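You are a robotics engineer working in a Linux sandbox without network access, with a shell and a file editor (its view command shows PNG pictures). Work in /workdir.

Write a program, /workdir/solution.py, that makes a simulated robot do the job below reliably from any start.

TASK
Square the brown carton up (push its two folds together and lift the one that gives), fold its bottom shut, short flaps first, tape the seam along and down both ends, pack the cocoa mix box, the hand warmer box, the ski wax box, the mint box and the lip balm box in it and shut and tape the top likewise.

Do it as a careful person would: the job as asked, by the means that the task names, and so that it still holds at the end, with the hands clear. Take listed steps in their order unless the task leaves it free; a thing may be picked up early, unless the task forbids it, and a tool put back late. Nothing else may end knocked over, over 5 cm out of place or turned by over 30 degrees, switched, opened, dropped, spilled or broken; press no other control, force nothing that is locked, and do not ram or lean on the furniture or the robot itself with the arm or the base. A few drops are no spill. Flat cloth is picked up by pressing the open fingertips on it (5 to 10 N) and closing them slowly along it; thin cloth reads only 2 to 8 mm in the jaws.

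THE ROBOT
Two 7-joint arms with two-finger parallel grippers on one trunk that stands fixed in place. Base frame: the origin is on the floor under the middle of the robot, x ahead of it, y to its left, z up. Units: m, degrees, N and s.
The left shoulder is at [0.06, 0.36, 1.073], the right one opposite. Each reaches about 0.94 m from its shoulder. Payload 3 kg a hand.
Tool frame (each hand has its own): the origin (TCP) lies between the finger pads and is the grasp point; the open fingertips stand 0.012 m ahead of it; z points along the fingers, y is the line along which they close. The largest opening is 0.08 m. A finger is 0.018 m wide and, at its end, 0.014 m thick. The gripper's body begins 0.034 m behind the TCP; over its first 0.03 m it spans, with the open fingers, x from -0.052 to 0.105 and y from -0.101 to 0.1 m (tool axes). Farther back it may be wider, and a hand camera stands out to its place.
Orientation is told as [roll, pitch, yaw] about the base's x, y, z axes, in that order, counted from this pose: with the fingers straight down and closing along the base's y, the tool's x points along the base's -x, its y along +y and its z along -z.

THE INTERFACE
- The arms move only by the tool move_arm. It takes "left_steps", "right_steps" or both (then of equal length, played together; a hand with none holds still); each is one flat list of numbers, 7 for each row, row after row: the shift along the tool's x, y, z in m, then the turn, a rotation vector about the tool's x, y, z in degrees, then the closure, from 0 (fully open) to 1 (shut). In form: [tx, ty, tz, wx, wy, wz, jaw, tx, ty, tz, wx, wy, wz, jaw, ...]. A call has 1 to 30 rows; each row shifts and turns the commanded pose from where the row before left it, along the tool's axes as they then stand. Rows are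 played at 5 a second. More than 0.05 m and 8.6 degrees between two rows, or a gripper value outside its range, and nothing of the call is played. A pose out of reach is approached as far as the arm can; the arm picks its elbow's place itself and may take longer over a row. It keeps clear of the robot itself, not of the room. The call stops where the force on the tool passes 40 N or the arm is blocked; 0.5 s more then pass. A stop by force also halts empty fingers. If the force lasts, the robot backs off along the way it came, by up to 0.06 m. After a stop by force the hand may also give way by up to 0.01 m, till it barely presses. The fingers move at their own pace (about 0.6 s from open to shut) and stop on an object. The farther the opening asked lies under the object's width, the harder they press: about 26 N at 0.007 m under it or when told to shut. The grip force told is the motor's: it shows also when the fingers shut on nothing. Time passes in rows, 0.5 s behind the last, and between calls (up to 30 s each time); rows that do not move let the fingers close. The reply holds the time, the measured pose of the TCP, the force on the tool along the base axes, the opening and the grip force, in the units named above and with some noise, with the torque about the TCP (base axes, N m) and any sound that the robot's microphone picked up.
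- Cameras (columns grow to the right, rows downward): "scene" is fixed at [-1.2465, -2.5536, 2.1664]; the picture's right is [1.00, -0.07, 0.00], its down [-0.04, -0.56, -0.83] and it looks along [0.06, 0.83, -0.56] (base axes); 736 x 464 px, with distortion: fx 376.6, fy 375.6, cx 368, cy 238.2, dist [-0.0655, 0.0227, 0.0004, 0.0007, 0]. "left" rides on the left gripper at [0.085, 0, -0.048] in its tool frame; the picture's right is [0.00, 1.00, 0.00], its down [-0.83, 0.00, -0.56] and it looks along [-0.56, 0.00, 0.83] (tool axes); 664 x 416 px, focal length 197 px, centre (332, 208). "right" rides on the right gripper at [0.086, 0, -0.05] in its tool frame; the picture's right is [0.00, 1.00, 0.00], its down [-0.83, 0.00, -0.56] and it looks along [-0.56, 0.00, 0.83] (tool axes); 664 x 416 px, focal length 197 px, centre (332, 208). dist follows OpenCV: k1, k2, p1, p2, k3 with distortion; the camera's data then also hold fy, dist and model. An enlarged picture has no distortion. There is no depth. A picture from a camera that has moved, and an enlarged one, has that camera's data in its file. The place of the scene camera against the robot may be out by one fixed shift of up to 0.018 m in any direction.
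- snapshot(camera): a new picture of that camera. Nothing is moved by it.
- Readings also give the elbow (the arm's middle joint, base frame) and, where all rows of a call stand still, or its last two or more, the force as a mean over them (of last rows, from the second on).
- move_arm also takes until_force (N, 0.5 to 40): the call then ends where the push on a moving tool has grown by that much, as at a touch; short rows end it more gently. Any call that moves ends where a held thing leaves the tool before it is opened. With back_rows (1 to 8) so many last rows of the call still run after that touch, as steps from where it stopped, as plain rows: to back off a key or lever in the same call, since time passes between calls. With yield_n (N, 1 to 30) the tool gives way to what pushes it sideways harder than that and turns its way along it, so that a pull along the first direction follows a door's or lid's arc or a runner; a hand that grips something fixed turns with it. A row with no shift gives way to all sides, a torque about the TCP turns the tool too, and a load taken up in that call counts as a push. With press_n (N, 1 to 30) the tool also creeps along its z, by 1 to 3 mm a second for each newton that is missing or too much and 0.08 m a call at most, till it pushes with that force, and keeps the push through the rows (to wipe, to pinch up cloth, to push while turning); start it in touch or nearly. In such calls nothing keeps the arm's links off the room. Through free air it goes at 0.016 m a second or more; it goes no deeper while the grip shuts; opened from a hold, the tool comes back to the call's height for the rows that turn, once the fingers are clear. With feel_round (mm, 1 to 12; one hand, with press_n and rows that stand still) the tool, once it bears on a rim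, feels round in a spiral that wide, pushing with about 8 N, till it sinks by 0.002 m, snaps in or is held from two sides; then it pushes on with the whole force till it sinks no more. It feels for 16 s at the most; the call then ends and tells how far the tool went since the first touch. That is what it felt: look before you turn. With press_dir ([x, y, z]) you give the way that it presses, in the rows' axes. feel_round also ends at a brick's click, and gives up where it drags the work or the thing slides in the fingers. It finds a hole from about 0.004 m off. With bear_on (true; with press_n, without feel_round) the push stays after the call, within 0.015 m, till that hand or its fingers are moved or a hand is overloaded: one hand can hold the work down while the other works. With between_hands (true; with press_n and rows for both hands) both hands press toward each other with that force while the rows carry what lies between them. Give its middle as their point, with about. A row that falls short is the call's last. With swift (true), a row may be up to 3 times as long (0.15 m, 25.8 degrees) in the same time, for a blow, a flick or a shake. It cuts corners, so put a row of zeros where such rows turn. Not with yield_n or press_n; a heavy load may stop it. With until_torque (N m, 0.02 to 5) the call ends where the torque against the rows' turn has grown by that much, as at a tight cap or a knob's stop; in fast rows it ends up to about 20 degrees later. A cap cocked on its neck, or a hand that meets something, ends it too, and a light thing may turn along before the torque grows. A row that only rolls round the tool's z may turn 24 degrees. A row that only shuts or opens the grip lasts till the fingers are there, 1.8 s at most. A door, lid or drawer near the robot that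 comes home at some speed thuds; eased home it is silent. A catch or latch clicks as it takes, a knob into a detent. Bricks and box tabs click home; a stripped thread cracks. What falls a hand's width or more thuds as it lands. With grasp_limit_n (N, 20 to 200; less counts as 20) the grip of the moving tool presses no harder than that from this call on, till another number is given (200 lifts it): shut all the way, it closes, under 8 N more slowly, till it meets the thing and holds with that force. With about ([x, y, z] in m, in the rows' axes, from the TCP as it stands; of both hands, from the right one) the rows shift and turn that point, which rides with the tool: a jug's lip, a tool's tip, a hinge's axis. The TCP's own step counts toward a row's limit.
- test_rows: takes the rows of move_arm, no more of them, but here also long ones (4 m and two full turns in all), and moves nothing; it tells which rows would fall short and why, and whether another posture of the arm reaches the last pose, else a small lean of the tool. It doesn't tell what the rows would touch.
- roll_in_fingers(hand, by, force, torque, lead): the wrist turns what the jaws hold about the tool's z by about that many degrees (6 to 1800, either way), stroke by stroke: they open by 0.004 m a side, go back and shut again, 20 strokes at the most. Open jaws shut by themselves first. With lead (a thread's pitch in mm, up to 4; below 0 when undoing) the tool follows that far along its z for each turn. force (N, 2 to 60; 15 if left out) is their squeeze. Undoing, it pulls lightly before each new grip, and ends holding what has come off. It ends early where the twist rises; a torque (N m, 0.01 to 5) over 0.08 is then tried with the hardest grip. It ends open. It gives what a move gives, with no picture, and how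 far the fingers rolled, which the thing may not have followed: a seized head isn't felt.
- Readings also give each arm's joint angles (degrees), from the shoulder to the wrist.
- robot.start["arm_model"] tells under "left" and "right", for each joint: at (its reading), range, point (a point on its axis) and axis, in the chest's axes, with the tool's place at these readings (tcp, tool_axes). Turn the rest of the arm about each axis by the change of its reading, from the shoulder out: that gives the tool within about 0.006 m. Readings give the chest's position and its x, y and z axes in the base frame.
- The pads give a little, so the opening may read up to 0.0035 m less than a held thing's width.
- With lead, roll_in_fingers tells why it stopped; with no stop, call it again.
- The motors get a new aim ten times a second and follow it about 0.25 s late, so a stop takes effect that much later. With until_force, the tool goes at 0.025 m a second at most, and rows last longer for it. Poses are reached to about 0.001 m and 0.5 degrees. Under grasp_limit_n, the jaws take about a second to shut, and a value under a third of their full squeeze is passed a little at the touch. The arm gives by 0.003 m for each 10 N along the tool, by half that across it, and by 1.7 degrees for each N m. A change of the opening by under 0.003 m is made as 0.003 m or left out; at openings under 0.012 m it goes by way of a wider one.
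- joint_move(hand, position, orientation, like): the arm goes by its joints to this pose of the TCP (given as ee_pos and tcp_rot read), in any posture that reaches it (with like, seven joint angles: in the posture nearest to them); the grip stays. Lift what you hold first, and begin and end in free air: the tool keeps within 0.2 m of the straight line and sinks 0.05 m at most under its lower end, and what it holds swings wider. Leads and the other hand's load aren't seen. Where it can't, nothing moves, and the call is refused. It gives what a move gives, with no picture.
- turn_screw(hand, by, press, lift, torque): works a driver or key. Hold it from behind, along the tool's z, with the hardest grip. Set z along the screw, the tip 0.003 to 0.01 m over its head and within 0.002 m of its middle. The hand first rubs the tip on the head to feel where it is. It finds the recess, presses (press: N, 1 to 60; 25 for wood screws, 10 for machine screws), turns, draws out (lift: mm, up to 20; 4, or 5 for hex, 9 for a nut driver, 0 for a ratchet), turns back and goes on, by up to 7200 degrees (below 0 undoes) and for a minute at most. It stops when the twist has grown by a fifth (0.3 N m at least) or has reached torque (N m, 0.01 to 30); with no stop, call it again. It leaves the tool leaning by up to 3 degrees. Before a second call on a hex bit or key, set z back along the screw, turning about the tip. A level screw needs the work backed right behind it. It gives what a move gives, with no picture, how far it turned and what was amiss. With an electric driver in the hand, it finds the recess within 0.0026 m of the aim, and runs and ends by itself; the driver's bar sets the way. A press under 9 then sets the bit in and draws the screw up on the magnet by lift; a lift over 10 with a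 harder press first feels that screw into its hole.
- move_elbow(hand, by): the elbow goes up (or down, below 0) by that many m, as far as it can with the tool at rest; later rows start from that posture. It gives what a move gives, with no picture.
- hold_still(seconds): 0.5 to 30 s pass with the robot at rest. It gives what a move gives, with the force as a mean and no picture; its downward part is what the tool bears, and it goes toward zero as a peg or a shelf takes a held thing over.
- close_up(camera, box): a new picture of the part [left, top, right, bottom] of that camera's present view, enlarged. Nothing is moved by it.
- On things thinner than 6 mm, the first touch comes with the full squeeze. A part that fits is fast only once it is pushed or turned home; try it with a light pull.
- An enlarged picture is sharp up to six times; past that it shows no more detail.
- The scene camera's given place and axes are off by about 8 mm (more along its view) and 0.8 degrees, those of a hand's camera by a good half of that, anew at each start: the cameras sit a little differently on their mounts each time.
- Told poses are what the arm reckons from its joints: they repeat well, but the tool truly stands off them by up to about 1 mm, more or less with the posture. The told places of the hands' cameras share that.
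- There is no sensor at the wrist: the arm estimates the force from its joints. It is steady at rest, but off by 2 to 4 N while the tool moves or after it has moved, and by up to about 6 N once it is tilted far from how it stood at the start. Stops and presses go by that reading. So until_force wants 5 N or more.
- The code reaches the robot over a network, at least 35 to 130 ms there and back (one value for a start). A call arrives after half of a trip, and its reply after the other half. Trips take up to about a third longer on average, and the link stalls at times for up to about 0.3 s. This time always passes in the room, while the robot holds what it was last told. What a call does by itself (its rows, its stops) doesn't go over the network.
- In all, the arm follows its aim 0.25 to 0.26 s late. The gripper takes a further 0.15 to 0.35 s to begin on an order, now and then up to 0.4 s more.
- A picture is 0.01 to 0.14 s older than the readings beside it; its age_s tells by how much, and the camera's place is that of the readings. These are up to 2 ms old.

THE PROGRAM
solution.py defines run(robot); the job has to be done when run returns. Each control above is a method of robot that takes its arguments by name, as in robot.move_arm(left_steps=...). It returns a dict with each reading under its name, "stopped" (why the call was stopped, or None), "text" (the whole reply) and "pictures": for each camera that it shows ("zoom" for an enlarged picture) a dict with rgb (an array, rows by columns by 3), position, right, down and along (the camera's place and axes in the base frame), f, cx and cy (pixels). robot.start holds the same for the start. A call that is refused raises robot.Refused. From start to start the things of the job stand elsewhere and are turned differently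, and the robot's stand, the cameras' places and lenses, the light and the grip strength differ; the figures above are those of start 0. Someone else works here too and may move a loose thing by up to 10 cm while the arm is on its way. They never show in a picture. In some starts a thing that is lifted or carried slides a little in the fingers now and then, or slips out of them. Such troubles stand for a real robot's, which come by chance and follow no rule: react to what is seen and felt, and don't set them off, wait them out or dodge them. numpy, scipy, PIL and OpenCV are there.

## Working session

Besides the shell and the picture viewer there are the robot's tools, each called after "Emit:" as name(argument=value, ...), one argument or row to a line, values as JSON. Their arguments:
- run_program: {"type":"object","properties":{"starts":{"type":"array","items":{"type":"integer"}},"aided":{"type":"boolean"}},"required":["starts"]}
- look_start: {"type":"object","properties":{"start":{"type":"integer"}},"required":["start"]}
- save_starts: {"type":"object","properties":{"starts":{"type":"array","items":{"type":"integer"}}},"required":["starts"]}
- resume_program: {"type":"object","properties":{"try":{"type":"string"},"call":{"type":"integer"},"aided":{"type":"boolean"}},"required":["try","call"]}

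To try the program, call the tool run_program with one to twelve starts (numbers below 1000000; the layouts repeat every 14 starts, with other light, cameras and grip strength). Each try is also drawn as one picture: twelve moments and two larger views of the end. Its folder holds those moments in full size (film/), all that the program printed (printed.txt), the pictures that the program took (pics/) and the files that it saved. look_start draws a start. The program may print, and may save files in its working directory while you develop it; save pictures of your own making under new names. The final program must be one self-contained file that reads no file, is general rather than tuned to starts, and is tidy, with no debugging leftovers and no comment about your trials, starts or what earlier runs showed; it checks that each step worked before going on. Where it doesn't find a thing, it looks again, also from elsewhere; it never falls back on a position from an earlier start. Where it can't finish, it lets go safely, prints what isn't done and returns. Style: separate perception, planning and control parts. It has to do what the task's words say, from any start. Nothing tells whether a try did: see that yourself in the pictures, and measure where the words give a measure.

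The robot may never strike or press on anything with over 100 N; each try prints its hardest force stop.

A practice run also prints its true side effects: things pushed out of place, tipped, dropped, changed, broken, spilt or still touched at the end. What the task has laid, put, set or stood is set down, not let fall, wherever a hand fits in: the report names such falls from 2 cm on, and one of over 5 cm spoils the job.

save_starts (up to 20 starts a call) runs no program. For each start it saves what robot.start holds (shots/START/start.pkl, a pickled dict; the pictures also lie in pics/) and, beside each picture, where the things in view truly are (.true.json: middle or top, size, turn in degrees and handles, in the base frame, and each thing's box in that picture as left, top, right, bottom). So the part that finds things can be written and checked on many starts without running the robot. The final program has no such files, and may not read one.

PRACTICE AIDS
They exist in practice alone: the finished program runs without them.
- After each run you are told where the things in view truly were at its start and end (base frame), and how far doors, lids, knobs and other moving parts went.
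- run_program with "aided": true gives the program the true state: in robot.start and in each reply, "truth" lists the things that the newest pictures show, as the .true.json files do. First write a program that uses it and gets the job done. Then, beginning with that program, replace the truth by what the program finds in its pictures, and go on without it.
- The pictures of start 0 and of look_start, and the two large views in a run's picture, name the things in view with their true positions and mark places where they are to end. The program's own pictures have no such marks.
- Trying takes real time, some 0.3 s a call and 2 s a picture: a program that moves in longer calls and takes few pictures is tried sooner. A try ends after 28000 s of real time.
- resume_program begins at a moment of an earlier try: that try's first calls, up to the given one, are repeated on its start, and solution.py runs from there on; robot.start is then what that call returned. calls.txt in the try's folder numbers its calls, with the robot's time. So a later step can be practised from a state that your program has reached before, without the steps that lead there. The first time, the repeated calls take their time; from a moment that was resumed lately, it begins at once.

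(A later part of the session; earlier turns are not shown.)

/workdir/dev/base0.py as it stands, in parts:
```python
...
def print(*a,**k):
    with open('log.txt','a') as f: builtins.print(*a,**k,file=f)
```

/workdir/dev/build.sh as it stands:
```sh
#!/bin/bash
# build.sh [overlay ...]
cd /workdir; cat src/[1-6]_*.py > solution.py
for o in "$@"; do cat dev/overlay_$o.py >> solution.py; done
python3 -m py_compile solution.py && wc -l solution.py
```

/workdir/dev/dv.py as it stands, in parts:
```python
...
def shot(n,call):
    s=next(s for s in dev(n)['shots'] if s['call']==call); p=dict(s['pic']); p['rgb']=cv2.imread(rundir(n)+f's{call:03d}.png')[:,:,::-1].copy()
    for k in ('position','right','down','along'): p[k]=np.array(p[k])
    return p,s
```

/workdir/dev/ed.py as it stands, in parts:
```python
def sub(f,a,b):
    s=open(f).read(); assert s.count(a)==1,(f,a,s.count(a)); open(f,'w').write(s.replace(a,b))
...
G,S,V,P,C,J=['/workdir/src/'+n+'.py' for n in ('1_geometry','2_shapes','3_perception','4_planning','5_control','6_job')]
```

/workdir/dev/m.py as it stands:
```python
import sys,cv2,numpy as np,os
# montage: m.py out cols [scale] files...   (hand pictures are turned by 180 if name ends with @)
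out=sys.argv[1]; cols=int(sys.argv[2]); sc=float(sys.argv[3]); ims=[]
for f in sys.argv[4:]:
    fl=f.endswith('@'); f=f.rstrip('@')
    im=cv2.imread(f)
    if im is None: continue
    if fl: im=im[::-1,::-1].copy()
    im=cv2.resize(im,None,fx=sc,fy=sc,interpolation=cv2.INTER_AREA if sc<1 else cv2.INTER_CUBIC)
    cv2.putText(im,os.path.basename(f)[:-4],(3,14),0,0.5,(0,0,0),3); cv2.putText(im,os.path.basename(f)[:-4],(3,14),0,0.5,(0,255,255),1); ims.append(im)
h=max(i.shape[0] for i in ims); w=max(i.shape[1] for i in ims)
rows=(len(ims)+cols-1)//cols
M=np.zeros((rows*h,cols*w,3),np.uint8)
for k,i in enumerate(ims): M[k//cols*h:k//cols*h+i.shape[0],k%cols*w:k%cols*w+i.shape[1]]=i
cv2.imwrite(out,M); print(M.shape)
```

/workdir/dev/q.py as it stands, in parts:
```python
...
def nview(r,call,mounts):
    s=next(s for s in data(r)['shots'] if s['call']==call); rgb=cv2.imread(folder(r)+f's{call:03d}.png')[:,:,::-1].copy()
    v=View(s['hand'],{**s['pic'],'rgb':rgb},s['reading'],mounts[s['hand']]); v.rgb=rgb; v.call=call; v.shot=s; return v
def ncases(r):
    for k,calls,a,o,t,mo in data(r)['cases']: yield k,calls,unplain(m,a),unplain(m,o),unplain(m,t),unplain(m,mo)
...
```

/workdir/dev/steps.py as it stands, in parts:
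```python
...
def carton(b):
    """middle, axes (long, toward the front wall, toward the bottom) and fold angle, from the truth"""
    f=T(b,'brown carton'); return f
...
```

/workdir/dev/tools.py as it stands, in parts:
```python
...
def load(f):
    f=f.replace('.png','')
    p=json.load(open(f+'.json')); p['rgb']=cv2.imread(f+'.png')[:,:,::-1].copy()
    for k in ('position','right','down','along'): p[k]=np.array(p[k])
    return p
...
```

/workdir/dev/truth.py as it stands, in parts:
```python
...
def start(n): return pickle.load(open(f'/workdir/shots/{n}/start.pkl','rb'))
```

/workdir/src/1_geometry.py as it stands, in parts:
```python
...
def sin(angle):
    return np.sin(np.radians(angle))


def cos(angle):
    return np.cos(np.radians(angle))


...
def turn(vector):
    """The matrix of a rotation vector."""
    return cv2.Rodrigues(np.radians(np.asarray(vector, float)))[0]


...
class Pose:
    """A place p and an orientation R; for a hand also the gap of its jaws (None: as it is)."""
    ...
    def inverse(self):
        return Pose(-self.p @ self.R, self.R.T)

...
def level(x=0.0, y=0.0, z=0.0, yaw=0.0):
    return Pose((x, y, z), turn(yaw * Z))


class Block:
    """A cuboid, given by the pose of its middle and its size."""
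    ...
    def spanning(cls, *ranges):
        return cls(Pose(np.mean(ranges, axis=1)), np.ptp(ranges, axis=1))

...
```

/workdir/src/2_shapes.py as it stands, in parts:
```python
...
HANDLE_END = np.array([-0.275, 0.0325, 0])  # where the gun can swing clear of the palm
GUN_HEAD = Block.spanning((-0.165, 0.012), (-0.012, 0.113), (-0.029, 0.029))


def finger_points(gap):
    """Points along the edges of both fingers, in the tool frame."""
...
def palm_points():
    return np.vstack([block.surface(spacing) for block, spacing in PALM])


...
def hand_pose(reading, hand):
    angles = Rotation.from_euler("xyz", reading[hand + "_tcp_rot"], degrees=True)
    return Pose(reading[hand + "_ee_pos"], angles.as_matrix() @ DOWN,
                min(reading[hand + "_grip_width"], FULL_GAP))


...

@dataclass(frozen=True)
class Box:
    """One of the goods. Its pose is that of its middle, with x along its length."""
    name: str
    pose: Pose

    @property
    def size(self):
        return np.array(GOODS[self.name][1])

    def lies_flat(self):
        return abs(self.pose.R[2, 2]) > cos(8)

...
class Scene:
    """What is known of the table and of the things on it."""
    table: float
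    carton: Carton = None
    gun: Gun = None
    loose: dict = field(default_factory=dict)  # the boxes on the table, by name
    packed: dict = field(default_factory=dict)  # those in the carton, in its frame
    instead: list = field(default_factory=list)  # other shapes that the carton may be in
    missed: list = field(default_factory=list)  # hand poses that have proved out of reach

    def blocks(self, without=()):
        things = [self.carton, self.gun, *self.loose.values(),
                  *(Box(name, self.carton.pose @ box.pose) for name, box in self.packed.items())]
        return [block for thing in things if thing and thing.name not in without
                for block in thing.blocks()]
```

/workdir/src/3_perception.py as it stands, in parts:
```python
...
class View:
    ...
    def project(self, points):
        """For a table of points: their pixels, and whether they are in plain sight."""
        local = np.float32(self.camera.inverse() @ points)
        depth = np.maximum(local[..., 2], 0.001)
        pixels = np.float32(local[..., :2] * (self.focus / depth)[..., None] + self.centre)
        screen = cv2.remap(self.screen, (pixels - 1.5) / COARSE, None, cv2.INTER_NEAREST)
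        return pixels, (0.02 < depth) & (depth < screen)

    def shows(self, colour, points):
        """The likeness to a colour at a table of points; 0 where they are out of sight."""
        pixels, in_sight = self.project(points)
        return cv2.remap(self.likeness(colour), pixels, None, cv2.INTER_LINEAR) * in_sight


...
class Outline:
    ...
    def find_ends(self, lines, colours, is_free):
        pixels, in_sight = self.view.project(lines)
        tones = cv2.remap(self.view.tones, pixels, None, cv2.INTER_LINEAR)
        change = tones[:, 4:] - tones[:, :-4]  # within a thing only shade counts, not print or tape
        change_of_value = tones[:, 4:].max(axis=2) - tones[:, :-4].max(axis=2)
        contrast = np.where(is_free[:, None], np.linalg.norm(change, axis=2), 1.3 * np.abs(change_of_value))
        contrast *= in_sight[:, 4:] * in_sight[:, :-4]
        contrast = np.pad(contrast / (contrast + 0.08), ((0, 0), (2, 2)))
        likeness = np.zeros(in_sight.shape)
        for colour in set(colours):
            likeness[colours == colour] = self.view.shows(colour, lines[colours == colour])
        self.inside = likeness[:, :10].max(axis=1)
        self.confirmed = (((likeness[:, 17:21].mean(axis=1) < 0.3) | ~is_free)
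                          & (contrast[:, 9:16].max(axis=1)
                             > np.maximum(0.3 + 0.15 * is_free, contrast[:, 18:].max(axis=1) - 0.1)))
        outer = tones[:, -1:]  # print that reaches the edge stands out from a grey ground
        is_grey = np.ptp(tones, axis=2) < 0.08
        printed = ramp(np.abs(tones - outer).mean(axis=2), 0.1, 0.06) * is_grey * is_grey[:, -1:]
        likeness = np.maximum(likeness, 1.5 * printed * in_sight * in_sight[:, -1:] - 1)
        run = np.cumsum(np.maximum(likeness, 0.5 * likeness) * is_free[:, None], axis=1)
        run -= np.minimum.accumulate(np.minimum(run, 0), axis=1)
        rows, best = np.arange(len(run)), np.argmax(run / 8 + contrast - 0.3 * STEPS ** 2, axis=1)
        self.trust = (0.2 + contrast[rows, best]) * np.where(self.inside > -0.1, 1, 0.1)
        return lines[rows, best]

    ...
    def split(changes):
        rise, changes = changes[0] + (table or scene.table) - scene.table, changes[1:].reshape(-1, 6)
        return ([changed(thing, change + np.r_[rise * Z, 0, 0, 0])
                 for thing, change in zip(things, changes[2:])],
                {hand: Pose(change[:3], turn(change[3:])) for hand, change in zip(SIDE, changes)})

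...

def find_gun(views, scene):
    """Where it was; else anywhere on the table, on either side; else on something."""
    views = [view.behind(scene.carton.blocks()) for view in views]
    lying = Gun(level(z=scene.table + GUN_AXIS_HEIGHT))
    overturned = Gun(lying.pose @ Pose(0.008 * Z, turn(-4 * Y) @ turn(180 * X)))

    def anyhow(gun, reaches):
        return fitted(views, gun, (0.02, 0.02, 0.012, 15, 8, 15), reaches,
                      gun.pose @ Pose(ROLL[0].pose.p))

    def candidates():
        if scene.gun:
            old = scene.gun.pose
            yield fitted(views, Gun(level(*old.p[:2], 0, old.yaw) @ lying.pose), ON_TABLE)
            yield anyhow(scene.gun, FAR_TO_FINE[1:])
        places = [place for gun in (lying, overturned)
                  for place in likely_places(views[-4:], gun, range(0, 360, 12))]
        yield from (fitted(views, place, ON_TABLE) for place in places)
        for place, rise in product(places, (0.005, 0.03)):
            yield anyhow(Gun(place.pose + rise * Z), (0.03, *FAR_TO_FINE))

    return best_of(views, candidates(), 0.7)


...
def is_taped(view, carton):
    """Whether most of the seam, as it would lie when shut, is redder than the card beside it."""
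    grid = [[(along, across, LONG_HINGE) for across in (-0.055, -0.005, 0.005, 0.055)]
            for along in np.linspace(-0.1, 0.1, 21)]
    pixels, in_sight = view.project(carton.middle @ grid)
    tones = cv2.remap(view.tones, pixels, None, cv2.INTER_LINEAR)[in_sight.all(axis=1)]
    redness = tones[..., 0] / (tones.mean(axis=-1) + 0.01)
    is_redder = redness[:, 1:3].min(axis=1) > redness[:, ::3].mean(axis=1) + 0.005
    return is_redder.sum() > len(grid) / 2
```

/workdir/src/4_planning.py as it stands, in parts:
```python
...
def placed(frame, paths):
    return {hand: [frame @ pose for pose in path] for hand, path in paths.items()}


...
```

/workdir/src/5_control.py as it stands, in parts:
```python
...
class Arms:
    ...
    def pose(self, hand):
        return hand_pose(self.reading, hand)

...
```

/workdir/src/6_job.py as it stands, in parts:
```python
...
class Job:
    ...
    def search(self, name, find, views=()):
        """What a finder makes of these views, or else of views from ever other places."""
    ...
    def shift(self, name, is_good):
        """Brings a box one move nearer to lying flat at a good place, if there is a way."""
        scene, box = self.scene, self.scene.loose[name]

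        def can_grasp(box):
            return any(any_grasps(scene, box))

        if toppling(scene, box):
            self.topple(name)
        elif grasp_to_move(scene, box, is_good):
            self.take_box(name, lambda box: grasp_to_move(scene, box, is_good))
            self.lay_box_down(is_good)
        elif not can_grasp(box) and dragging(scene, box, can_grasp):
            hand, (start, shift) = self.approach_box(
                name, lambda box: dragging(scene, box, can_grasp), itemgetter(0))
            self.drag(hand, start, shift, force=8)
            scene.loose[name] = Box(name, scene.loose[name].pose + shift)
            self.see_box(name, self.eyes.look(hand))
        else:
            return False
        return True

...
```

View /workdir/v/a.png

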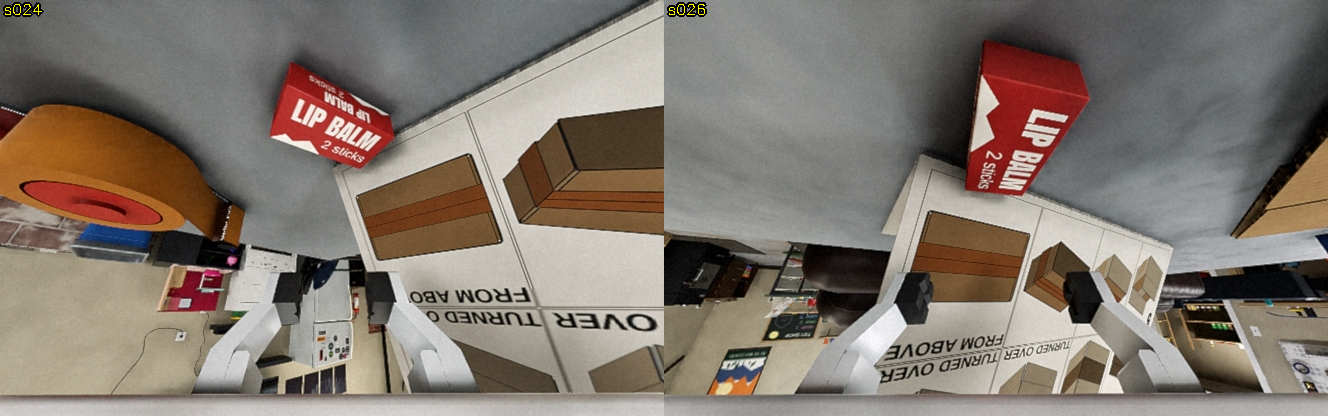

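```bash
cd /workdir/dev; cat > t1.py <<'E'
import sys,pickle; sys.path.insert(0,'/workdir')
exec(''.join(open(f'/workdir/src/{n}').read() for n in ['1_geometry.py','2_shapes.py','3_perception.py','4_planning.py']))
d=pickle.load(open('/workdir/runs/070_start14/dev.pkl','rb'))
s={x['call']:x for x in d['shots']}
def ray(c,u,v):
    p=s[c]['pic']; r=np.array(p['right'])*(u-p['cx'])/p['f']+np.array(p['down'])*(v-p['cy'])/p['f']+np.array(p['along']); return np.array(p['position']),r
def hit(c,u,v,z=0.74):
    o,r=ray(c,u,v); return (o+r*(z-o[2])/r[2]).round(3)
print(hit(26,918-664,154),hit(26,1170-664,238),hit(26,884-664,231))
print(hit(24,335,172),hit(24,640,8))
h=hand_pose(s[26]['reading'],'right'); print(h.p,s[26]['reading']['right_tcp_rot'])
h=h+(-0.072*Z)
for nm,pts in (('fing',finger_points(0.067)),('palm',palm_points())):
    c=h@pts; k=c[:,0]-0.4*(c[:,2]-0.74); i=k.argmax(); print(nm,c[i].round(3),k[i].round(3))
for t in s[26]['truth']: print(t['name'],t.get('centre'),t.get('size'),t.get('yaw'))
E
python3 t1.py; cat ../src/1_geometry.py | sed -n 1,160p
```

```text
[ 0.923 -0.386  0.74 ] [ 0.938 -0.015  0.74 ] [ 1.111 -0.402  0.74 ]
[ 0.924 -0.392  0.74 ] [ 0.934 -0.204  0.74 ]
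[ 0.8952 -0.3403  0.828 ] [-0.1, -30.3, 28.5]
fing [ 0.93  -0.376  0.75 ] 0.926
palm [ 0.944 -0.43   0.796] 0.922
brown carton [0.734, -0.009, 0.742] [0.22, 0.101, 0.004] -111.0
cocoa mix box [0.782, 0.184, 0.758] [0.105, 0.052, 0.036] -2.0
brown carton inside None [0.208, 0.138] -111.0
hand warmer box [0.761, 0.281, 0.758] [0.1, 0.052, 0.036] 7.0
ski wax box [0.648, 0.172, 0.754] [0.095, 0.045, 0.028] 171.0
mint box [0.682, -0.379, 0.752] [0.08, 0.046, 0.024] -148.0
lip balm box [0.875, -0.345, 0.751] [0.075, 0.04, 0.022] 16.0
leaflet [1.031, -0.186, 0.873] [0.42, 0.193, 0.265] -96.0
brown carton right top flap [0.746, -0.213, 0.744] None None
brown carton back top flap [0.762, -0.181, 0.751] None None
red tape gun [0.739, -0.514, 0.769] [0.307, 0.125, 0.058] 6.0
brown carton back wall [0.68, -0.149, 0.751] None None
brown carton front top flap [0.817, -0.042, 0.742] None None
brown carton left top flap [0.826, -0.008, 0.748] None None
brown carton back bottom flap [0.597, -0.116, 0.751] None None
brown carton left wall [0.747, 0.023, 0.748] None None
"""Erects a flat carton, tapes its bottom, packs five boxes in it and tapes its top.

Parts: geometry, the shapes of the things, perception, planning, control, and the job that
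ties them together. Units are metres, degrees, newtons and seconds.
"""

from contextlib import suppress
from copy import copy
from dataclasses import dataclass, field, replace
from functools import cached_property, lru_cache
from itertools import islice, product
from operator import itemgetter

import cv2
import numpy as np
from scipy.spatial.transform import Rotation


# ======================================================================================
# Geometry
# ======================================================================================

X, Y, Z = np.eye(3)
DOWN = np.diag([-1.0, 1.0, -1.0])  # a tool with its fingers down, closing along y
SIDE = {"left": 1, "right": -1}
CUBE = np.array(list(product((-0.5, 0.5), repeat=3)))
QUARTER_TURNS = np.round(Rotation.create_group("O").as_matrix())  # those that keep a cube


class Trouble(Exception):
    """A step did not go as planned."""


def sin(angle):
    return np.sin(np.radians(angle))


def cos(angle):
    return np.cos(np.radians(angle))


def unit(vector):
    return vector / np.linalg.norm(vector)


def bearing(vector):
    return np.degrees(np.arctan2(vector[1], vector[0]))


def nearest(angle, centre, period=360):
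    """The angle that equals the given one but for whole periods and lies nearest centre."""
    return centre + (angle - centre + period / 2) % period - period / 2


def turn(vector):
    """The matrix of a rotation vector."""
    return cv2.Rodrigues(np.radians(np.asarray(vector, float)))[0]


def turn_vector(matrix):
    return Rotation.from_matrix(matrix).as_rotvec(degrees=True)


def tool(yaw=0.0, pitch=0.0, roll=0.0):
    """A hand's orientation. With a positive pitch its camera sinks and its fingers lead."""
    return turn(yaw * Z) @ turn(-pitch * Y) @ turn(roll * X) @ DOWN


def swing_and_twist(orientation):
    """A hand's orientation as a tilt from straight down and a turn about its fingers."""
    axis = np.cross(-Z, orientation[:, 2])
    length = np.linalg.norm(axis)
    swing = axis / max(length, 1e-9) * bearing((-orientation[2, 2], length))
    return swing, bearing((turn(-swing) @ orientation @ DOWN)[:, 0])


class Pose:
    """A place p and an orientation R; for a hand also the gap of its jaws (None: as it is)."""

    def __init__(self, p=(0, 0, 0), R=np.eye(3), gap=None):
        self.p, self.R, self.gap = np.array(p, float), R, gap

    def __matmul__(self, other):
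        if isinstance(other, Pose):
            return Pose(self.p + self.R @ other.p, self.R @ other.R, other.gap)
        return self.p + np.asarray(other) @ self.R.T

    def __add__(self, shift):
        return Pose(self.p + shift, self.R, self.gap)

    @property
    def yaw(self):
        return bearing(self.R[:, 0])

    def inverse(self):
        return Pose(-self.p @ self.R, self.R.T)

    def with_gap(self, gap):
        return Pose(self.p, self.R, gap)

    def toward(self, goal, share):
        return Pose(self.p + share * (goal.p - self.p),
                    self.R @ turn(share * turn_vector(self.R.T @ goal.R)),
                    self.gap if goal.gap is None else goal.gap)

    def apart(self, other):
        """The distance and the angle to another pose."""
        return np.linalg.norm(other.p - self.p), np.linalg.norm(turn_vector(self.R.T @ other.R))


def level(x=0.0, y=0.0, z=0.0, yaw=0.0):
    return Pose((x, y, z), turn(yaw * Z))


class Block:
    """A cuboid, given by the pose of its middle and its size."""

    def __init__(self, pose, size):
        self.pose, self.size = pose, np.array(size, float)

    @classmethod
    def spanning(cls, *ranges):
        return cls(Pose(np.mean(ranges, axis=1)), np.ptp(ranges, axis=1))

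    def placed(self, frame):
        return Block(frame @ self.pose, self.size)

    def corners(self):
        return self.pose @ (CUBE * self.size)

    def surface(self, spacing=0.008):
        axes = [np.linspace(-0.5, 0.5, int(np.ceil(s / spacing)) + 1) for s in self.size]
        grid = np.stack(np.meshgrid(*axes), axis=-1).reshape(-1, 3)
        return self.pose @ (grid[np.abs(grid).max(axis=1) > 0.499] * self.size)

    def distance(self, points):
        """From each point to the block; negative inside it."""
        beyond = np.abs((points - self.pose.p) @ self.pose.R) - self.size / 2
        return np.linalg.norm(np.maximum(beyond, 0), axis=1) + np.minimum(beyond.max(axis=1), 0)

    def hit(self, eye, rays):
        """How many of its own lengths each ray from an eye goes to meet the block, or inf."""
        start, way = (eye - self.pose.p) @ self.pose.R, self.pose.R.T @ rays.T + 1e-12
        middle, half = -start[:, None] / way, self.size[:, None] / 2 / np.abs(way)
        enter, leave = (middle - half).max(axis=0), (middle + half).min(axis=0)
        return np.where((0 < enter) & (enter < leave), enter, np.inf)


def skin(thing, spacing=0.012):
    return np.vstack([block.surface(spacing) for block in thing.blocks()])


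def clearance(points, blocks):
    return min((block.distance(points).min() for block in blocks), default=np.inf)


def first_hit(eye, rays, blocks):
    return np.min([block.hit(eye, rays) for block in blocks], axis=0)
```

```bash
cd /workdir; ls shots | tr '\n' ' '; cat > dev/t2.py <<'E'
import json,glob,numpy as np,os
for s in sorted(int(x) for x in os.listdir('/workdir/shots')):
    T={}
    for f in glob.glob(f'/workdir/shots/{s}/**/*.true.json',recursive=True):
        j=json.load(open(f)); j=j if isinstance(j,list) else j.get('things',j)
        for t in j: T[t['name']]=t
    def cs(t):
        a=np.radians(t['yaw']); R=np.array([[np.cos(a),-np.sin(a)],[np.sin(a),np.cos(a)]])
        return np.array([R@(np.array([u,v])*t['size'][:2]/2)+t['centre'][:2] for u in(-1,1) for v in(-1,1)])
    c=cs(T['leaflet']); c=c[np.argsort(c[:,0])[:2]]
    b=max(((cs(t)[:,0].max(),n,t['centre'][1]) for n,t in T.items() if n.endswith(' box')))
    print(s,s%14,c.round(3).tolist(),round(b[0],3),b[1:], 'gun',T['red tape gun']['centre'][:2])
E
python3 dev/t2.py
```

```text
0 1 10 11 12 13 2 3 4 5 6 7 8 9 Traceback (most recent call last):
  File "/workdir/dev/t2.py", line 10, in <module>
    c=cs(T['leaflet']); c=c[np.argsort(c[:,0])[:2]]
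         ~^^^^^^^^^^^
KeyError: 'leaflet'
```

```bash
cd /workdir; cat > dev/t2.py <<'E'
import json,glob,numpy as np,os,pickle,re
done={}
for f in sorted(glob.glob('/workdir/runs/*/dev.pkl'),reverse=True):
    s=int(re.search(r'start(\d+)',f).group(1))
    if s in done: continue
    try: d=pickle.load(open(f,'rb'))
    except Exception: continue
    T={}
    for x in (d.get('shots') or [])[:8]:
        if x.get('call',99)<14:
            for t in x.get('truth') or []: T[t['name']]=t
    if 'leaflet' in T: done[s]=T
for s in sorted(done,key=lambda s:s%14):
    T=done[s]
    def cs(t):
        a=np.radians(t['yaw']); R=np.array([[np.cos(a),-np.sin(a)],[np.sin(a),np.cos(a)]])
        return np.array([R@(np.array([u,v])*t['size'][:2]/2)+t['centre'][:2] for u in(-1,1) for v in(-1,1)])
    c=cs(T['leaflet']); c=c[np.argsort(c[:,0])[:2]]
    b=max(((cs(t)[:,0].max(),n,t['centre'][1]) for n,t in T.items() if n.endswith(' box')))
    print(s,s%14,c.round(3).tolist(),round(b[0],3),b[1:])
E
python3 dev/t2.py
```

```text
14 0 [[0.913, -0.385], [0.957, 0.033]] 0.898 ('lip balm box', -0.367)
0 0 [[0.913, -0.385], [0.957, 0.033]] 0.898 ('lip balm box', -0.367)
1 1 [[0.991, 0.095], [0.998, -0.325]] 0.904 ('cocoa mix box', 0.264)
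2 2 [[0.867, -0.326], [0.954, 0.084]] 0.866 ('cocoa mix box', 0.173)
3 3 [[0.992, 0.19], [0.992, -0.23]] 0.952 ('cocoa mix box', 0.119)
4 4 [[0.917, -0.337], [0.932, 0.083]] 0.928 ('cocoa mix box', 0.185)
5 5 [[0.937, 0.061], [0.952, -0.359]] 0.888 ('lip balm box', -0.359)
20 6 [[0.951, -0.307], [0.966, 0.113]] 0.917 ('cocoa mix box', 0.242)
6 6 [[0.951, -0.307], [0.966, 0.113]] 0.917 ('cocoa mix box', 0.242)
21 7 [[0.968, -0.291], [1.012, 0.127]] 0.932 ('lip balm box', -0.24)
7 7 [[0.968, -0.291], [1.012, 0.127]] 0.932 ('lip balm box', -0.24)
8 8 [[0.992, 0.09], [0.992, -0.33]] 0.874 ('lip balm box', -0.359)
23 9 [[0.952, -0.183], [0.967, 0.237]] 0.925 ('cocoa mix box', 0.164)
9 9 [[0.952, -0.183], [0.967, 0.237]] 0.925 ('cocoa mix box', 0.164)
11 11 [[0.892, 0.23], [0.951, -0.186]] 0.93 ('cocoa mix box', 0.333)
26 12 [[0.99, 0.246], [0.99, -0.174]] 0.948 ('lip balm box', -0.228)
12 12 [[0.99, 0.246], [0.99, -0.174]] 0.948 ('lip balm box', -0.228)
13 13 [[0.954, 0.058], [0.976, -0.362]] 0.924 ('cocoa mix box', 0.187)
```

```bash
cd /workdir; ls -d runs/0[67]*_start* | tr '\n' ' ' | sed 's/runs\///g'; python3 dev/m.py v/a.png 4 0.6 runs/070_start13/s002.png@ runs/070_start14/s003.png@ runs/070_start20/s002.png@ runs/070_start21/s003.png@ runs/070_start23/s002.png@ runs/070_start26/s003.png@ $(for s in 1 2 3 4 5 7 8 10 11 12; do ls shots/$s/pics/*right.png | head -1 | sed 's/$/@/'; done)
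```

```text
060_start1 060_start3 061_start1 061_start2 061_start3 061_start9 062_start1 062_start2 062_start3 062_start9 063_start10 063_start11 063_start4 063_start5 063_start7 063_start8 064_start5 064_start7 064_start8 065_start4 065_start8 066_start5 067_start5 068_start4 068_start8 069_start12 069_start13 070_start13 070_start14 070_start20 070_start21 070_start23 070_start26 (1000, 1592, 3)
```

View /workdir/v/a.png

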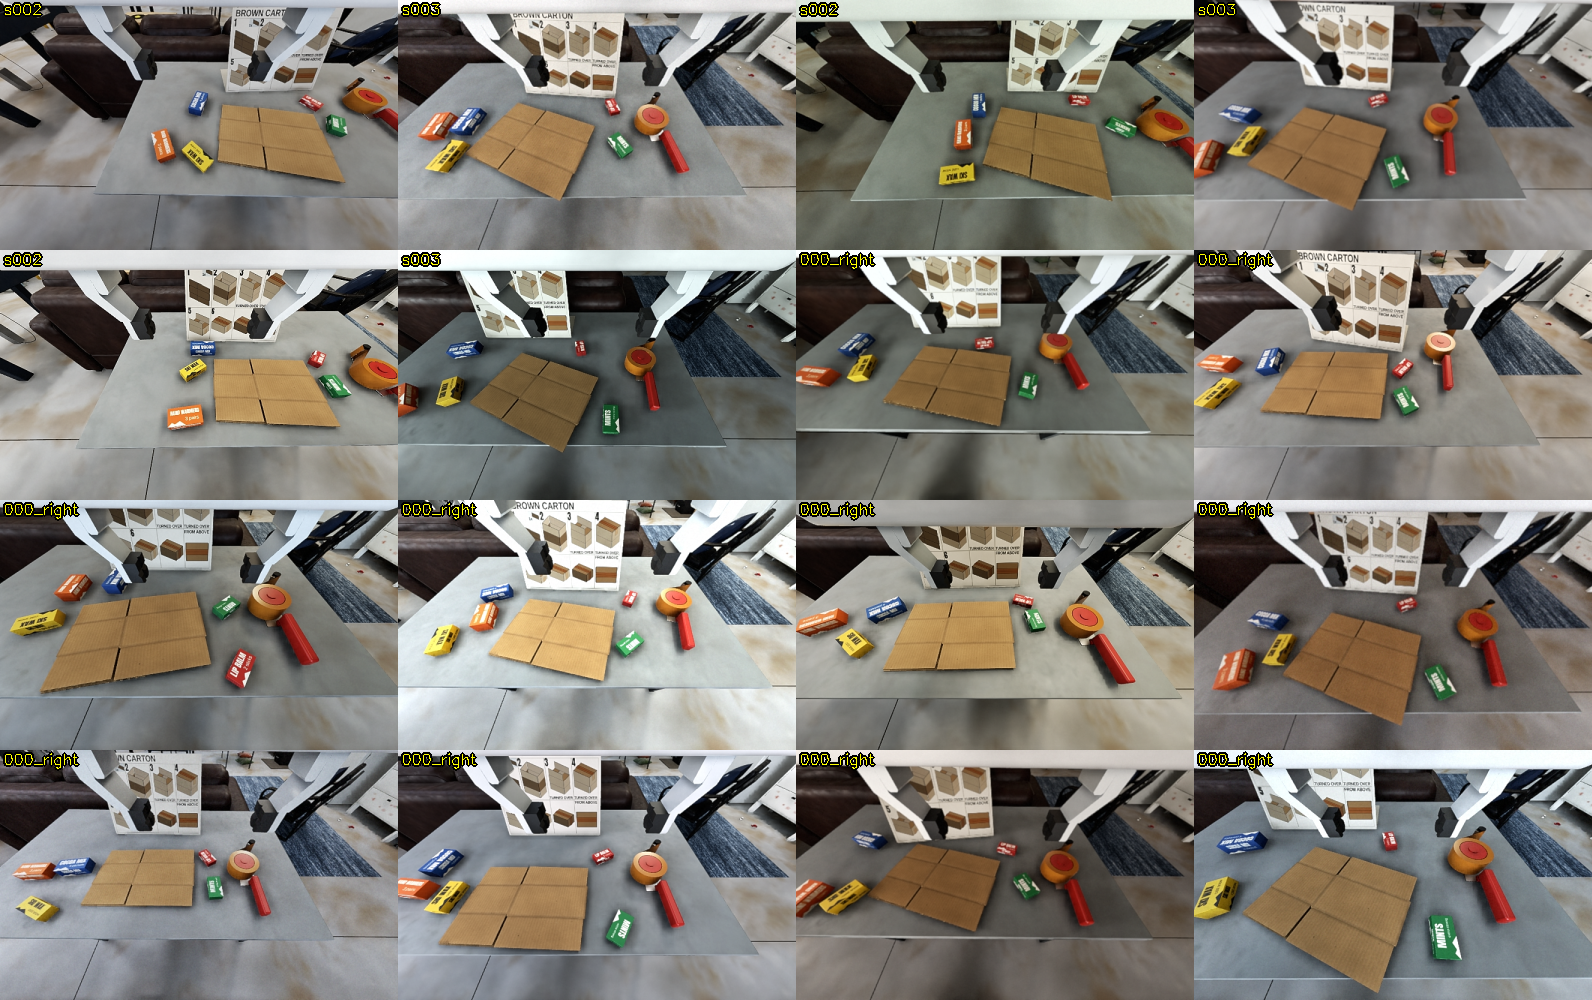

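```bash
cd /workdir; cp -r src bak/src_13a; cat dev/ed.py; cat dev/r.py | head -70; cat dev/mock.py; cat dev/overlay_check.py
```

```text
def sub(f,a,b):
    s=open(f).read(); assert s.count(a)==1,(f,a,s.count(a)); open(f,'w').write(s.replace(a,b))
def between(f,a,b,new):
    s=open(f).read(); i=s.index(a); j=s.index(b,i); open(f,'w').write(s[:i]+new+s[j:])
G,S,V,P,C,J=['/workdir/src/'+n+'.py' for n in ('1_geometry','2_shapes','3_perception','4_planning','5_control','6_job')]
# batch replay (new format): r.py kind[,kind] run ... ; prints those that are off
from q import *
def fix(c): return c and replace(c,flaps=np.r_[c.flaps[:4],90.0*(c.flaps[4:]>45)]) if c.stance=='standing' else c
if __name__=='__main__':
    kinds=sys.argv[1].split(','); T=0; n=bad=0; ags=[]
    for r in sys.argv[2:]:
        r,_,rng=r.partition(':'); lo,hi=map(int,rng.split('-')) if rng else (0,9999); held=None
        for k,calls,a,o,t,mo in ncases(r):
            if k=='held' and o is not None: v=nview(r,calls[-1],mo); hh='right' if isinstance(o,Gun) else v.hand; held=hh,replace(o,pose=hand_pose(v.shot['reading'],hh).inverse()@o.pose)
            if k not in kinds or not lo<=calls[-1]<=hi: continue
            V=[nview(r,c,mo) for c in calls]
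            if k!='held' and held and 0.015<V[-1].shot['reading'][held[0]+'_grip_width']<0.056 and V[-1].shot['reading'][held[0]+'_grasp_force']>10:
                V=[v.behind([b.placed(hand_pose(v.shot['reading'],held[0])) for b in held[1].blocks()]) for v in V]
            if k in('carton','there'): a[0].carton=fix(a[0].carton); a[0].instead=[fix(c) for c in a[0].instead]
            t0=time.process_time(); f=globals()[FIND[k]](V,*a); dt=time.process_time()-t0; T+=dt; n+=1
            if k=='there':
                if not f: print(r,calls,'not there'); bad+=1
                continue
            S=next((x for x in a if isinstance(x,Scene)),None)
            ag=f and agreement([v.behind(S.blocks(without=[f.name])) for v in V] if S else V,f); ags.append(ag or 0)
            off=f is None or (t is not None and (f.pose.apart(t.pose)[0]>0.004 or (k=='carton' and np.abs(f.flaps-t.flaps)[:4].max()>10)))
            if off or dt>4 or os.environ.get('ALL'): bad+=off; print(r,calls[-2:],len(calls),k,t and err(f,t),f and f'ag{ag:.2f}',f'{dt:.1f}s',f and k=='carton' and np.round(f.flaps[:4]),flush=True)
    print(n,'cases',bad,'off',f'{T:.0f}s','ag',np.sort(ags).round(2)[:12])
# A kinematic stand-in for the robot, to catch slips of the pen before a real run. Perception is replaced by "what is expected".
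import sys,os,pickle,re,numpy as np,tempfile
from scipy.spatial.transform import Rotation as Rot
src=open('/workdir/solution.py').read(); os.chdir(tempfile.mkdtemp()); g={'__name__':'sol'}; import types; m=types.ModuleType('sol'); sys.modules['sol']=m; g=m.__dict__; exec(compile(src,'solution.py','exec'),g)
import glob
D=pickle.load(open('/workdir/runs/051_start6/dev.pkl','rb'))
def unplain(x):
    if isinstance(x,tuple) and x and isinstance(x[0],str):
        k=x[0]
        if k=='Pose': return g['Pose'](*x[1:])
        if k in('Box','Gun','Carton','Scene'): return g[k](*[unplain(v) for v in x[1:]])
    if isinstance(x,dict): return {k:unplain(v) for k,v in x.items()}
    return x
scene0=unplain(next(v for v in D['states'].values() if v[1])[1])
class Robot:
    class Refused(Exception): pass
    def __init__(s):
        s.start=pickle.load(open('/workdir/shots/6/start.pkl','rb')); s.r={k:v for k,v in s.start.items() if k!='pictures'}; s.n=0
    def reply(s,**k): return {**s.r,'stopped':None,'text':'heard: rip, rip, rip, rip','pictures':{},**k}
    def move_arm(s,**k):
        for h in ('left','right'):
            if h+'_steps' not in k: continue
            rows=np.reshape(k[h+'_steps'],(-1,7)); assert len(rows)<=30
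            p=np.array(s.r[h+'_ee_pos']); R=Rot.from_euler('xyz',s.r[h+'_tcp_rot'],degrees=True).as_matrix()@g['DOWN']
            for r in rows:
                assert np.linalg.norm(r[:3])<=0.05 and np.linalg.norm(r[3:6])<=8.6 and 0<=r[6]<=1,r
                p=p+R@r[:3]; R=R@Rot.from_rotvec(r[3:6],degrees=True).as_matrix()
            s.r[h+'_ee_pos']=p.tolist(); s.r[h+'_tcp_rot']=Rot.from_matrix(R@g['DOWN']).as_euler('xyz',degrees=True).tolist(); s.r[h+'_grip_width']=0.08*(1-r[6])
            q=list(s.r[h+'_joint angles']); q[6]=g['SIDE'][h]*g['wrist_twist'](h,R); s.n+=1; q[0]=70*(s.n%40==0) or q[0]; s.r[h+'_joint angles']=q
        return s.reply(stopped='as much as was asked' if 'until_force' in k else None)
    def hold_still(s,seconds): return s.reply()
    def joint_move(s,hand,position,orientation,like): s.r[hand+'_joint angles']=list(like); return s.reply()
    def snapshot(s,camera): return dict(stopped=None,text='',pictures={camera:dict(s.start['pictures'][camera])})
def calib(v,s,t=None): return (g['replace'](scene0,loose=dict(scene0.loose)) if t else g['Scene'](0.74,scene0.carton)),{h:g['Pose']() for h in g['SIDE']}
g.update(find_flat_carton=lambda v,t:scene0.carton,calibrated=calib,find_carton=lambda v,s,b=():s.carton,is_there=lambda v,s:True,is_taped=lambda v,c:True,find_box=lambda v,n,s:s.loose.get(n) or scene0.loose[n],find_gun=lambda v,s:s.gun or scene0.gun,find_held=lambda v,t,p:t)
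g['Job'].is_holding=lambda s:True
g['run'](Robot()); print('mock done'); os.system('tail -4 log.txt 2>/dev/null| cut -c1-200')


# ---------------- development overlay: checks of what is seen ----------------
def true_box(name,guess=None,truth=None):
    t=next((t for t in (truth or DEV['truth']) if t['name']==name),None)
    if t is None: return None
    yaw=t['yaw'] if guess is None else nearest(t['yaw'],guess.pose.yaw,180)
    if t['tilt']>3: log('   tilted',t)
    if t['tilt']>170 or t['tilt']<10: return Box(name,level(*t['centre'],yaw))
    return Box(name,level(*t['centre'],yaw)@Pose(R=turn(t['tilt']*(X if t['centre'][2]-0.74<0.031 else Y))))
def true_gun(truth=None):
    t=next((t for t in (truth or DEV['truth']) if t['name']=='red tape gun'),None)
    return t and Gun(level(*t['centre'],t['yaw'])@Pose(R=turn(180*X*(t['tilt']>90)))@Pose((0.1415,-0.0505,-0.009*(t['tilt']>90))))
def true_carton(guess,truth=None):
    truth=truth or DEV['truth']
    ts=[t for t in truth if t['name'].startswith('brown carton') and 'centre' in t]
    if len(ts)<3: return None
    P=np.array([t['centre'] for t in ts]); best=None
    def make(x): return Carton(guess.pose@level(x[0],x[1],0,x[2]*300),guess.stance,min(guess.skew+x[3]*300,88.0001+(guess.stance!='flat')),guess.flaps+x[4:]*1000*(guess.stance!='flat'))
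    def cen(c): return np.array([b.pose.p for b in c.blocks()])
    C0=cen(guess); wall=np.array([not t['name'].endswith('flap') for t in ts]); 
    for sh in [np.zeros(3)]+[P[wall][0]-c for c in C0[:4] if wall.any()]:
        x=np.zeros(12); x[:2]=(sh@guess.pose.R)[:2]
        for it in range(2):
            D=np.linalg.norm(P[:,None]-cen(make(x))[None],axis=2); D[wall,4:]+=1; D[~wall,:4]+=1; idx=D.argmin(1)
            r=least_squares(lambda x:np.r_[(cen(make(x))[idx]-P).ravel(),x[3:]*0.02],x,max_nfev=6); x=r.x
        if best is None or r.cost<best[0]: best=(r.cost,x)
        if best[0]<1e-6*len(ts)*3: break
    rms=np.sqrt(2*best[0]/len(ts))
    if rms>0.003: log(f'   true carton rms {rms:.4f}')
    return make(best[1]) if rms<0.01 else None
def true_held(guess):
    t=TT('red tape gun' if isinstance(guess,Gun) else guess.name)
    if t is None: return guess
    if isinstance(guess,Gun):
        h,c=np.array(t['handles'][0]),np.array(t['centre']); h0,c0=np.array([-0.235,0.033,0]),np.array([-0.1415,0.0505,0]); G=guess.pose.R
        ax=np.cross(unit(G@(c0-h0)),unit(c-h)); n=G[:,1]; G=turn(np.degrees(ax@n)*n)@G
        return Gun(Pose((h+c)/2-G@(h0+c0)/2,G))
    R=guess.pose.R; now=np.degrees(np.arcsin(R[2,0])); want=t['tilt']*(1 if now>-1 else -1)
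    return Box(guess.name,Pose(t['centre'],R@turn((now-want)*Y) if abs(now-want)>1.5 else R))

_View_init=View.__init__
def _vi(s,hand,picture,reading,mount): _View_init(s,hand,picture,reading,mount); s.call=picture.get('call')
View.__init__=_vi
def true_of(kind,out,a):
    if not DEV['truth']: return None
    try:
        if kind=='carton': return true_carton(out or a[0].carton)
        if kind=='box': return true_box(a[0],out)
        if kind=='gun': return true_gun()
        if kind=='held': return true_held(out or a[0])
    except Exception as e: log('   truth failed',repr(e))
def recorded(kind,f):
    def g(views,*a):
        args=plain(a); t0=time.process_time(); out=f(views,*a); dt=time.process_time()-t0; extra=''
        thing=out if isinstance(out,(Box,Gun,Carton)) else None; true=true_of(kind,thing,a)
        DEV['cases'].append((kind,[v.call for v in views],args,plain(out),plain(true),{v.hand:plain(v.mount) for v in views}))
        if thing:
            S=DEV['job'].scene; extra=f' ag{agreement([v.behind(S.blocks(without=[thing.name])) for v in views],thing):.2f}'
            old=a[0] if kind=='held' else S.carton if kind=='carton' else S.gun if kind=='gun' else S.loose.get(thing.name)
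            if kind=='held': d=a[0].pose.inverse()@out.pose; extra+=f' moved{fmt(d.p)}{fmt(turn_vector(d.R),1)}'
            elif old and old.pose.apart(thing.pose)[0]>0.008: extra+=' MOVED %.3f %.0f'%old.pose.apart(thing.pose)
            if true:
                d=thing.pose.p-true.pose.p; y=nearest(thing.pose.yaw-true.pose.yaw,0,180); fl=np.abs(thing.flaps-true.flaps)[:4].max() if kind=='carton' else 0
                if np.linalg.norm(d)>0.004 or abs(y)>4 or fl>12: extra+=f' OFF{fmt(d)}{y:.0f} fl{fl:.0f}'
        if kind=='calib': log('   mounts',{h[0]:fmt(p.p)+fmt(turn_vector(p.R),10) for h,p in out[1].items()},show(out[0]))
        else: log(f'   see {kind} {[v.call for v in views][-2:]}:',show(out)+extra,f'{dt:.0f}s'*(dt>3),'NOTFOUND '+str(a[0] if kind=='box' else '') if out is None else '')
        return out
    return g
_is_taped=is_taped
def is_taped(v,c):
    r=_is_taped(v,c); log('   see taped',r); return r
for _n,_k in dict(find_flat_carton='flat',calibrated='calib',find_carton='carton',is_there='there',find_box='box',find_gun='gun',find_held='held').items(): globals()[_n]=recorded(_k,globals()[_n])
```

```bash
cd /workdir; cat > /tmp/e.py <<'E'
import sys; sys.path.insert(0,'/workdir/dev')
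from ed import *
sub(S,'''GUN_HEAD = Block.spanning((-0.165, 0.012), (-0.012, 0.113), (-0.029, 0.029))
''','''GUN_HEAD = Block.spanning((-0.165, 0.012), (-0.012, 0.113), (-0.029, 0.029))

LEAFLET = Block.spanning((-0.003, 0.04), (-0.22, 0.22), (0, 0.28)).placed(Pose(R=turn(20 * Y)))
''')
sub(S,'''@dataclass(frozen=True)
class Carton:''','''@dataclass(frozen=True)
class Leaflet:
    """The instructions that stand behind the work. Their pose is the middle of their foot."""
    pose: Pose
    name = "leaflet"

    def blocks(self):
        return [LEAFLET.placed(self.pose)]


@dataclass(frozen=True)
class Carton:''')
sub(S,'''    missed: list = field(default_factory=list)  # hand poses that have proved out of reach
''','''    missed: list = field(default_factory=list)  # hand poses that have proved out of reach
    leaflet: Leaflet = None
''')
sub(S,'things = [self.carton, self.gun, *self.loose.values(),','things = [self.carton, self.gun, self.leaflet, *self.loose.values(),')
sub(V,'''    def shows(self, colour, points):''','''    def tones_at(self, points):
        """For a table of points: their tones, and whether they are in plain sight."""
        pixels, in_sight = self.project(points)
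        return cv2.remap(self.tones, pixels, None, cv2.INTER_LINEAR), in_sight

    def shows(self, colour, points):''')
sub(V,'''        pixels, in_sight = self.view.project(lines)
        tones = cv2.remap(self.view.tones, pixels, None, cv2.INTER_LINEAR)
''','''        tones, in_sight = self.view.tones_at(lines)
''')
sub(V,'''    pixels, in_sight = view.project(carton.middle @ grid)
    tones = cv2.remap(view.tones, pixels, None, cv2.INTER_LINEAR)[in_sight.all(axis=1)]
''','''    tones, in_sight = view.tones_at(carton.middle @ grid)
    tones = tones[in_sight.all(axis=1)]
''')
sub(V,'''def find_gun(views, scene):''','''def find_leaflet(views, table):
    """Its foot is the line behind which the table's grey turns to white."""
    grid = np.stack([*np.mgrid[-0.2:0.2:0.003, -0.6:0.6:0.01]], axis=-1) @ (X, Y)
    options = [(0.3, None)]
    for yaw in range(-25, 26):
        frame, lighter, seen = level(0.95, 0, table, yaw), 0, 0.5
        for view in views:
            tones, in_sight = map(np.array, zip(*(view.tones_at(frame @ (grid + shift * X))
                                                  for shift in (-0.008, 0.008))))
            is_grey = (in_sight & (np.ptp(tones, axis=-1) < 0.08)).all(axis=0)
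            lighter += is_grey * np.clip((tones[1] - tones[0]).mean(axis=-1) / 0.2, 0, 1)
            seen += is_grey
        scores = cv2.blur(lighter / seen, (int(LEAFLET.size[1] / 0.01) - 1, 1))
        foot = grid.reshape(-1, 3)[scores.argmax()]
        options.append((scores.max(), Leaflet(frame @ Pose(foot))))
    return max(options, key=itemgetter(0))[1]


def find_gun(views, scene):''')
E
python3 /tmp/e.py; dev/build.sh log check; cd dev; sed -n 1,40p q.py | cut -c1-260; cat > t3.py <<'E'
from q import *
import glob,re,inspect
srcf=open('/workdir/src/3_perception.py').read(); i=srcf.index('def find_leaflet'); j=srcf.index('def find_gun'); exec(srcf[i:j].replace('itemgetter(0))[1]','itemgetter(0))').replace('(0.3, None)','(0, None)'))
for r in '61_1 61_2 61_3 61_9 63_10 63_11 63_4 63_5 63_7 63_8 69_12 70_13 70_14 70_20 70_21 70_23 70_26'.split():
    cs=[c for c in ncases(r) if c[0]=='calib']; k,calls,a,o,t,mo=cs[-1]
    V=[nview(r,c,mo) for c in calls]
    t0=time.process_time(); sc,L=find_leaflet(V,o[0].table); dt=time.process_time()-t0
    T=[t for v in V for t in v.shot['truth'] or [] if t['name']=='leaflet']
    e=''
    if T:
        t=T[0]; P=level(*t['centre'][:2],0.74,t['yaw']+90)@Pose(-t['size'][1]/2*X); d=P.inverse()@L.pose; e=(d.p.round(3),round(d.yaw))
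    print(r,round(sc,2),L.pose.p.round(3),round(L.pose.yaw),e,round(dt,1))
E
python3 t3.py
```

```text
2418 solution.py
# replay of recorded finder calls (new format): q.py RUN:CALL ...  draws found and true
from pt import *
import os
def folder(r):
    a,b=r.split('_'); return f'/workdir/runs/{int(a):03d}_start{b}/'
_D={}
def data(r):
    if r not in _D: _D[r]=pickle.load(open(folder(r)+'dev.pkl','rb'))
    return _D[r]
def nview(r,call,mounts):
    s=next(s for s in data(r)['shots'] if s['call']==call); rgb=cv2.imread(folder(r)+f's{call:03d}.png')[:,:,::-1].copy()
    v=View(s['hand'],{**s['pic'],'rgb':rgb},s['reading'],mounts[s['hand']]); v.rgb=rgb; v.call=call; v.shot=s; return v
def ncases(r):
    for k,calls,a,o,t,mo in data(r)['cases']: yield k,calls,unplain(m,a),unplain(m,o),unplain(m,t),unplain(m,mo)
FIND=dict(flat='find_flat_carton',carton='find_carton',there='is_there',box='find_box',gun='find_gun',held='find_held',calib='calibrated')
def get(spec):
    r,c=spec.split(':')[:2]; want=spec.split(':')[2:]
    k,calls,a,o,t,mo=next(x for x in ncases(r) if int(c) in x[1][-2:] and (not want or want[0] in (x[0],str(x[2][0])[:3])))
    return k,[nview(r,c,mo) for c in calls],a,o,t
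def lines(im,v,thing,col,sc):
    for _,b in thing.parts():
        P=b.corners(); L=v.camera.inverse()@P
        for i in range(8):
            for j in range(i+1,8):
                if bin(i^j).count('1')==1 and min(L[i,2],L[j,2])>0.01:
                    p,q=[(L[k,:2]*v.focus/L[k,2]+v.centre+0.5)*sc-0.5 for k in (i,j)]
                    cv2.line(im,*[tuple(np.round((np.array(im.shape[1::-1])-1-x)*8).astype(int).tolist()) for x in (p,q)],col,1,cv2.LINE_AA,3)
    return im
if __name__=='__main__':
    ims=[]; sc=float(os.environ.get('SC',1.3))
    for spec in sys.argv[1:]:
        k,V,a,o,t=get(spec); t0=time.time(); f=globals()[FIND[k]](V,*a)
        if k=='there': print('there',f); f=fitted(V,a[0].carton,ON_TABLE); o=None
        print(spec,k,'now',f and (f.pose.p*1000).round(),'vs run',o and err(f,o),'vs true',t and err(f,t),'ag',f and round(agreement(V,f),2),f'{time.time()-t0:.1f}s')
        for v in V[-2:]:
            im=draw(v,[f],sc=sc,blind=False)
            if k=='held': lines(im,v,a[0],(255,255,0),sc)
            ims.append(im)
    sheet(ims,2 if len(ims)>1 else 1)
61_1 0.92 [ 0.997 -0.118  0.74 ] 2 (array([ 0.003, -0.004, -0.   ]), 1) 2.0
61_2 0.93 [ 0.918 -0.116  0.74 ] -13 (array([0.006, 0.007, 0.   ]), -1) 1.9
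61_3 0.88 [ 0.999 -0.021  0.74 ] -1 (array([ 0.006, -0.001, -0.   ]), -1) 1.9
61_9 0.73 [0.965 0.029 0.739] -3 (array([ 0.005,  0.002, -0.001]), -1) 1.9
63_10 0.89 [ 0.996 -0.12   0.739] 0  1.8
63_11 0.93 [0.924 0.016 0.739] 9 (array([ 0.002, -0.006, -0.001]), 1) 1.8
63_4 0.88 [ 0.929 -0.119  0.739] -2 (array([ 0.004,  0.007, -0.001]), 0) 1.9
63_5 0.55 [ 0.955 -0.14   0.74 ] 3 (array([ 0.011,  0.009, -0.   ]), 1) 1.9
63_7 0.92 [ 0.995 -0.084  0.74 ] -5 (array([ 0.005, -0.002, -0.   ]), 1) 1.9
63_8 0.81 [ 0.999 -0.11   0.74 ] 0 (array([ 0.006,  0.01 , -0.   ]), 0) 1.9
69_12 0.91 [0.996 0.04  0.74 ] 0 (array([0.006, 0.004, 0.   ]), 0) 1.9
70_13 0.77 [ 0.971 -0.149  0.74 ] 3 (array([ 0.006,  0.003, -0.   ]), 0) 1.9
70_14 0.91 [ 0.941 -0.18   0.74 ] -6 (array([ 0.007, -0.003, -0.   ]), 0) 2.0
70_20 0.92 [ 0.963 -0.1    0.74 ] -2 (array([ 0.004, -0.004, -0.   ]), 0) 1.9
70_21 0.92 [ 0.992 -0.084  0.74 ] -5 (array([ 0.002, -0.002, -0.   ]), 1) 1.9
70_23 0.77 [0.968 0.029 0.74 ] -3 (array([0.008, 0.002, 0.   ]), -1) 1.9
70_26 0.92 [0.991 0.039 0.74 ] -1 (array([ 0.001,  0.003, -0.   ]), -1) 1.9
```

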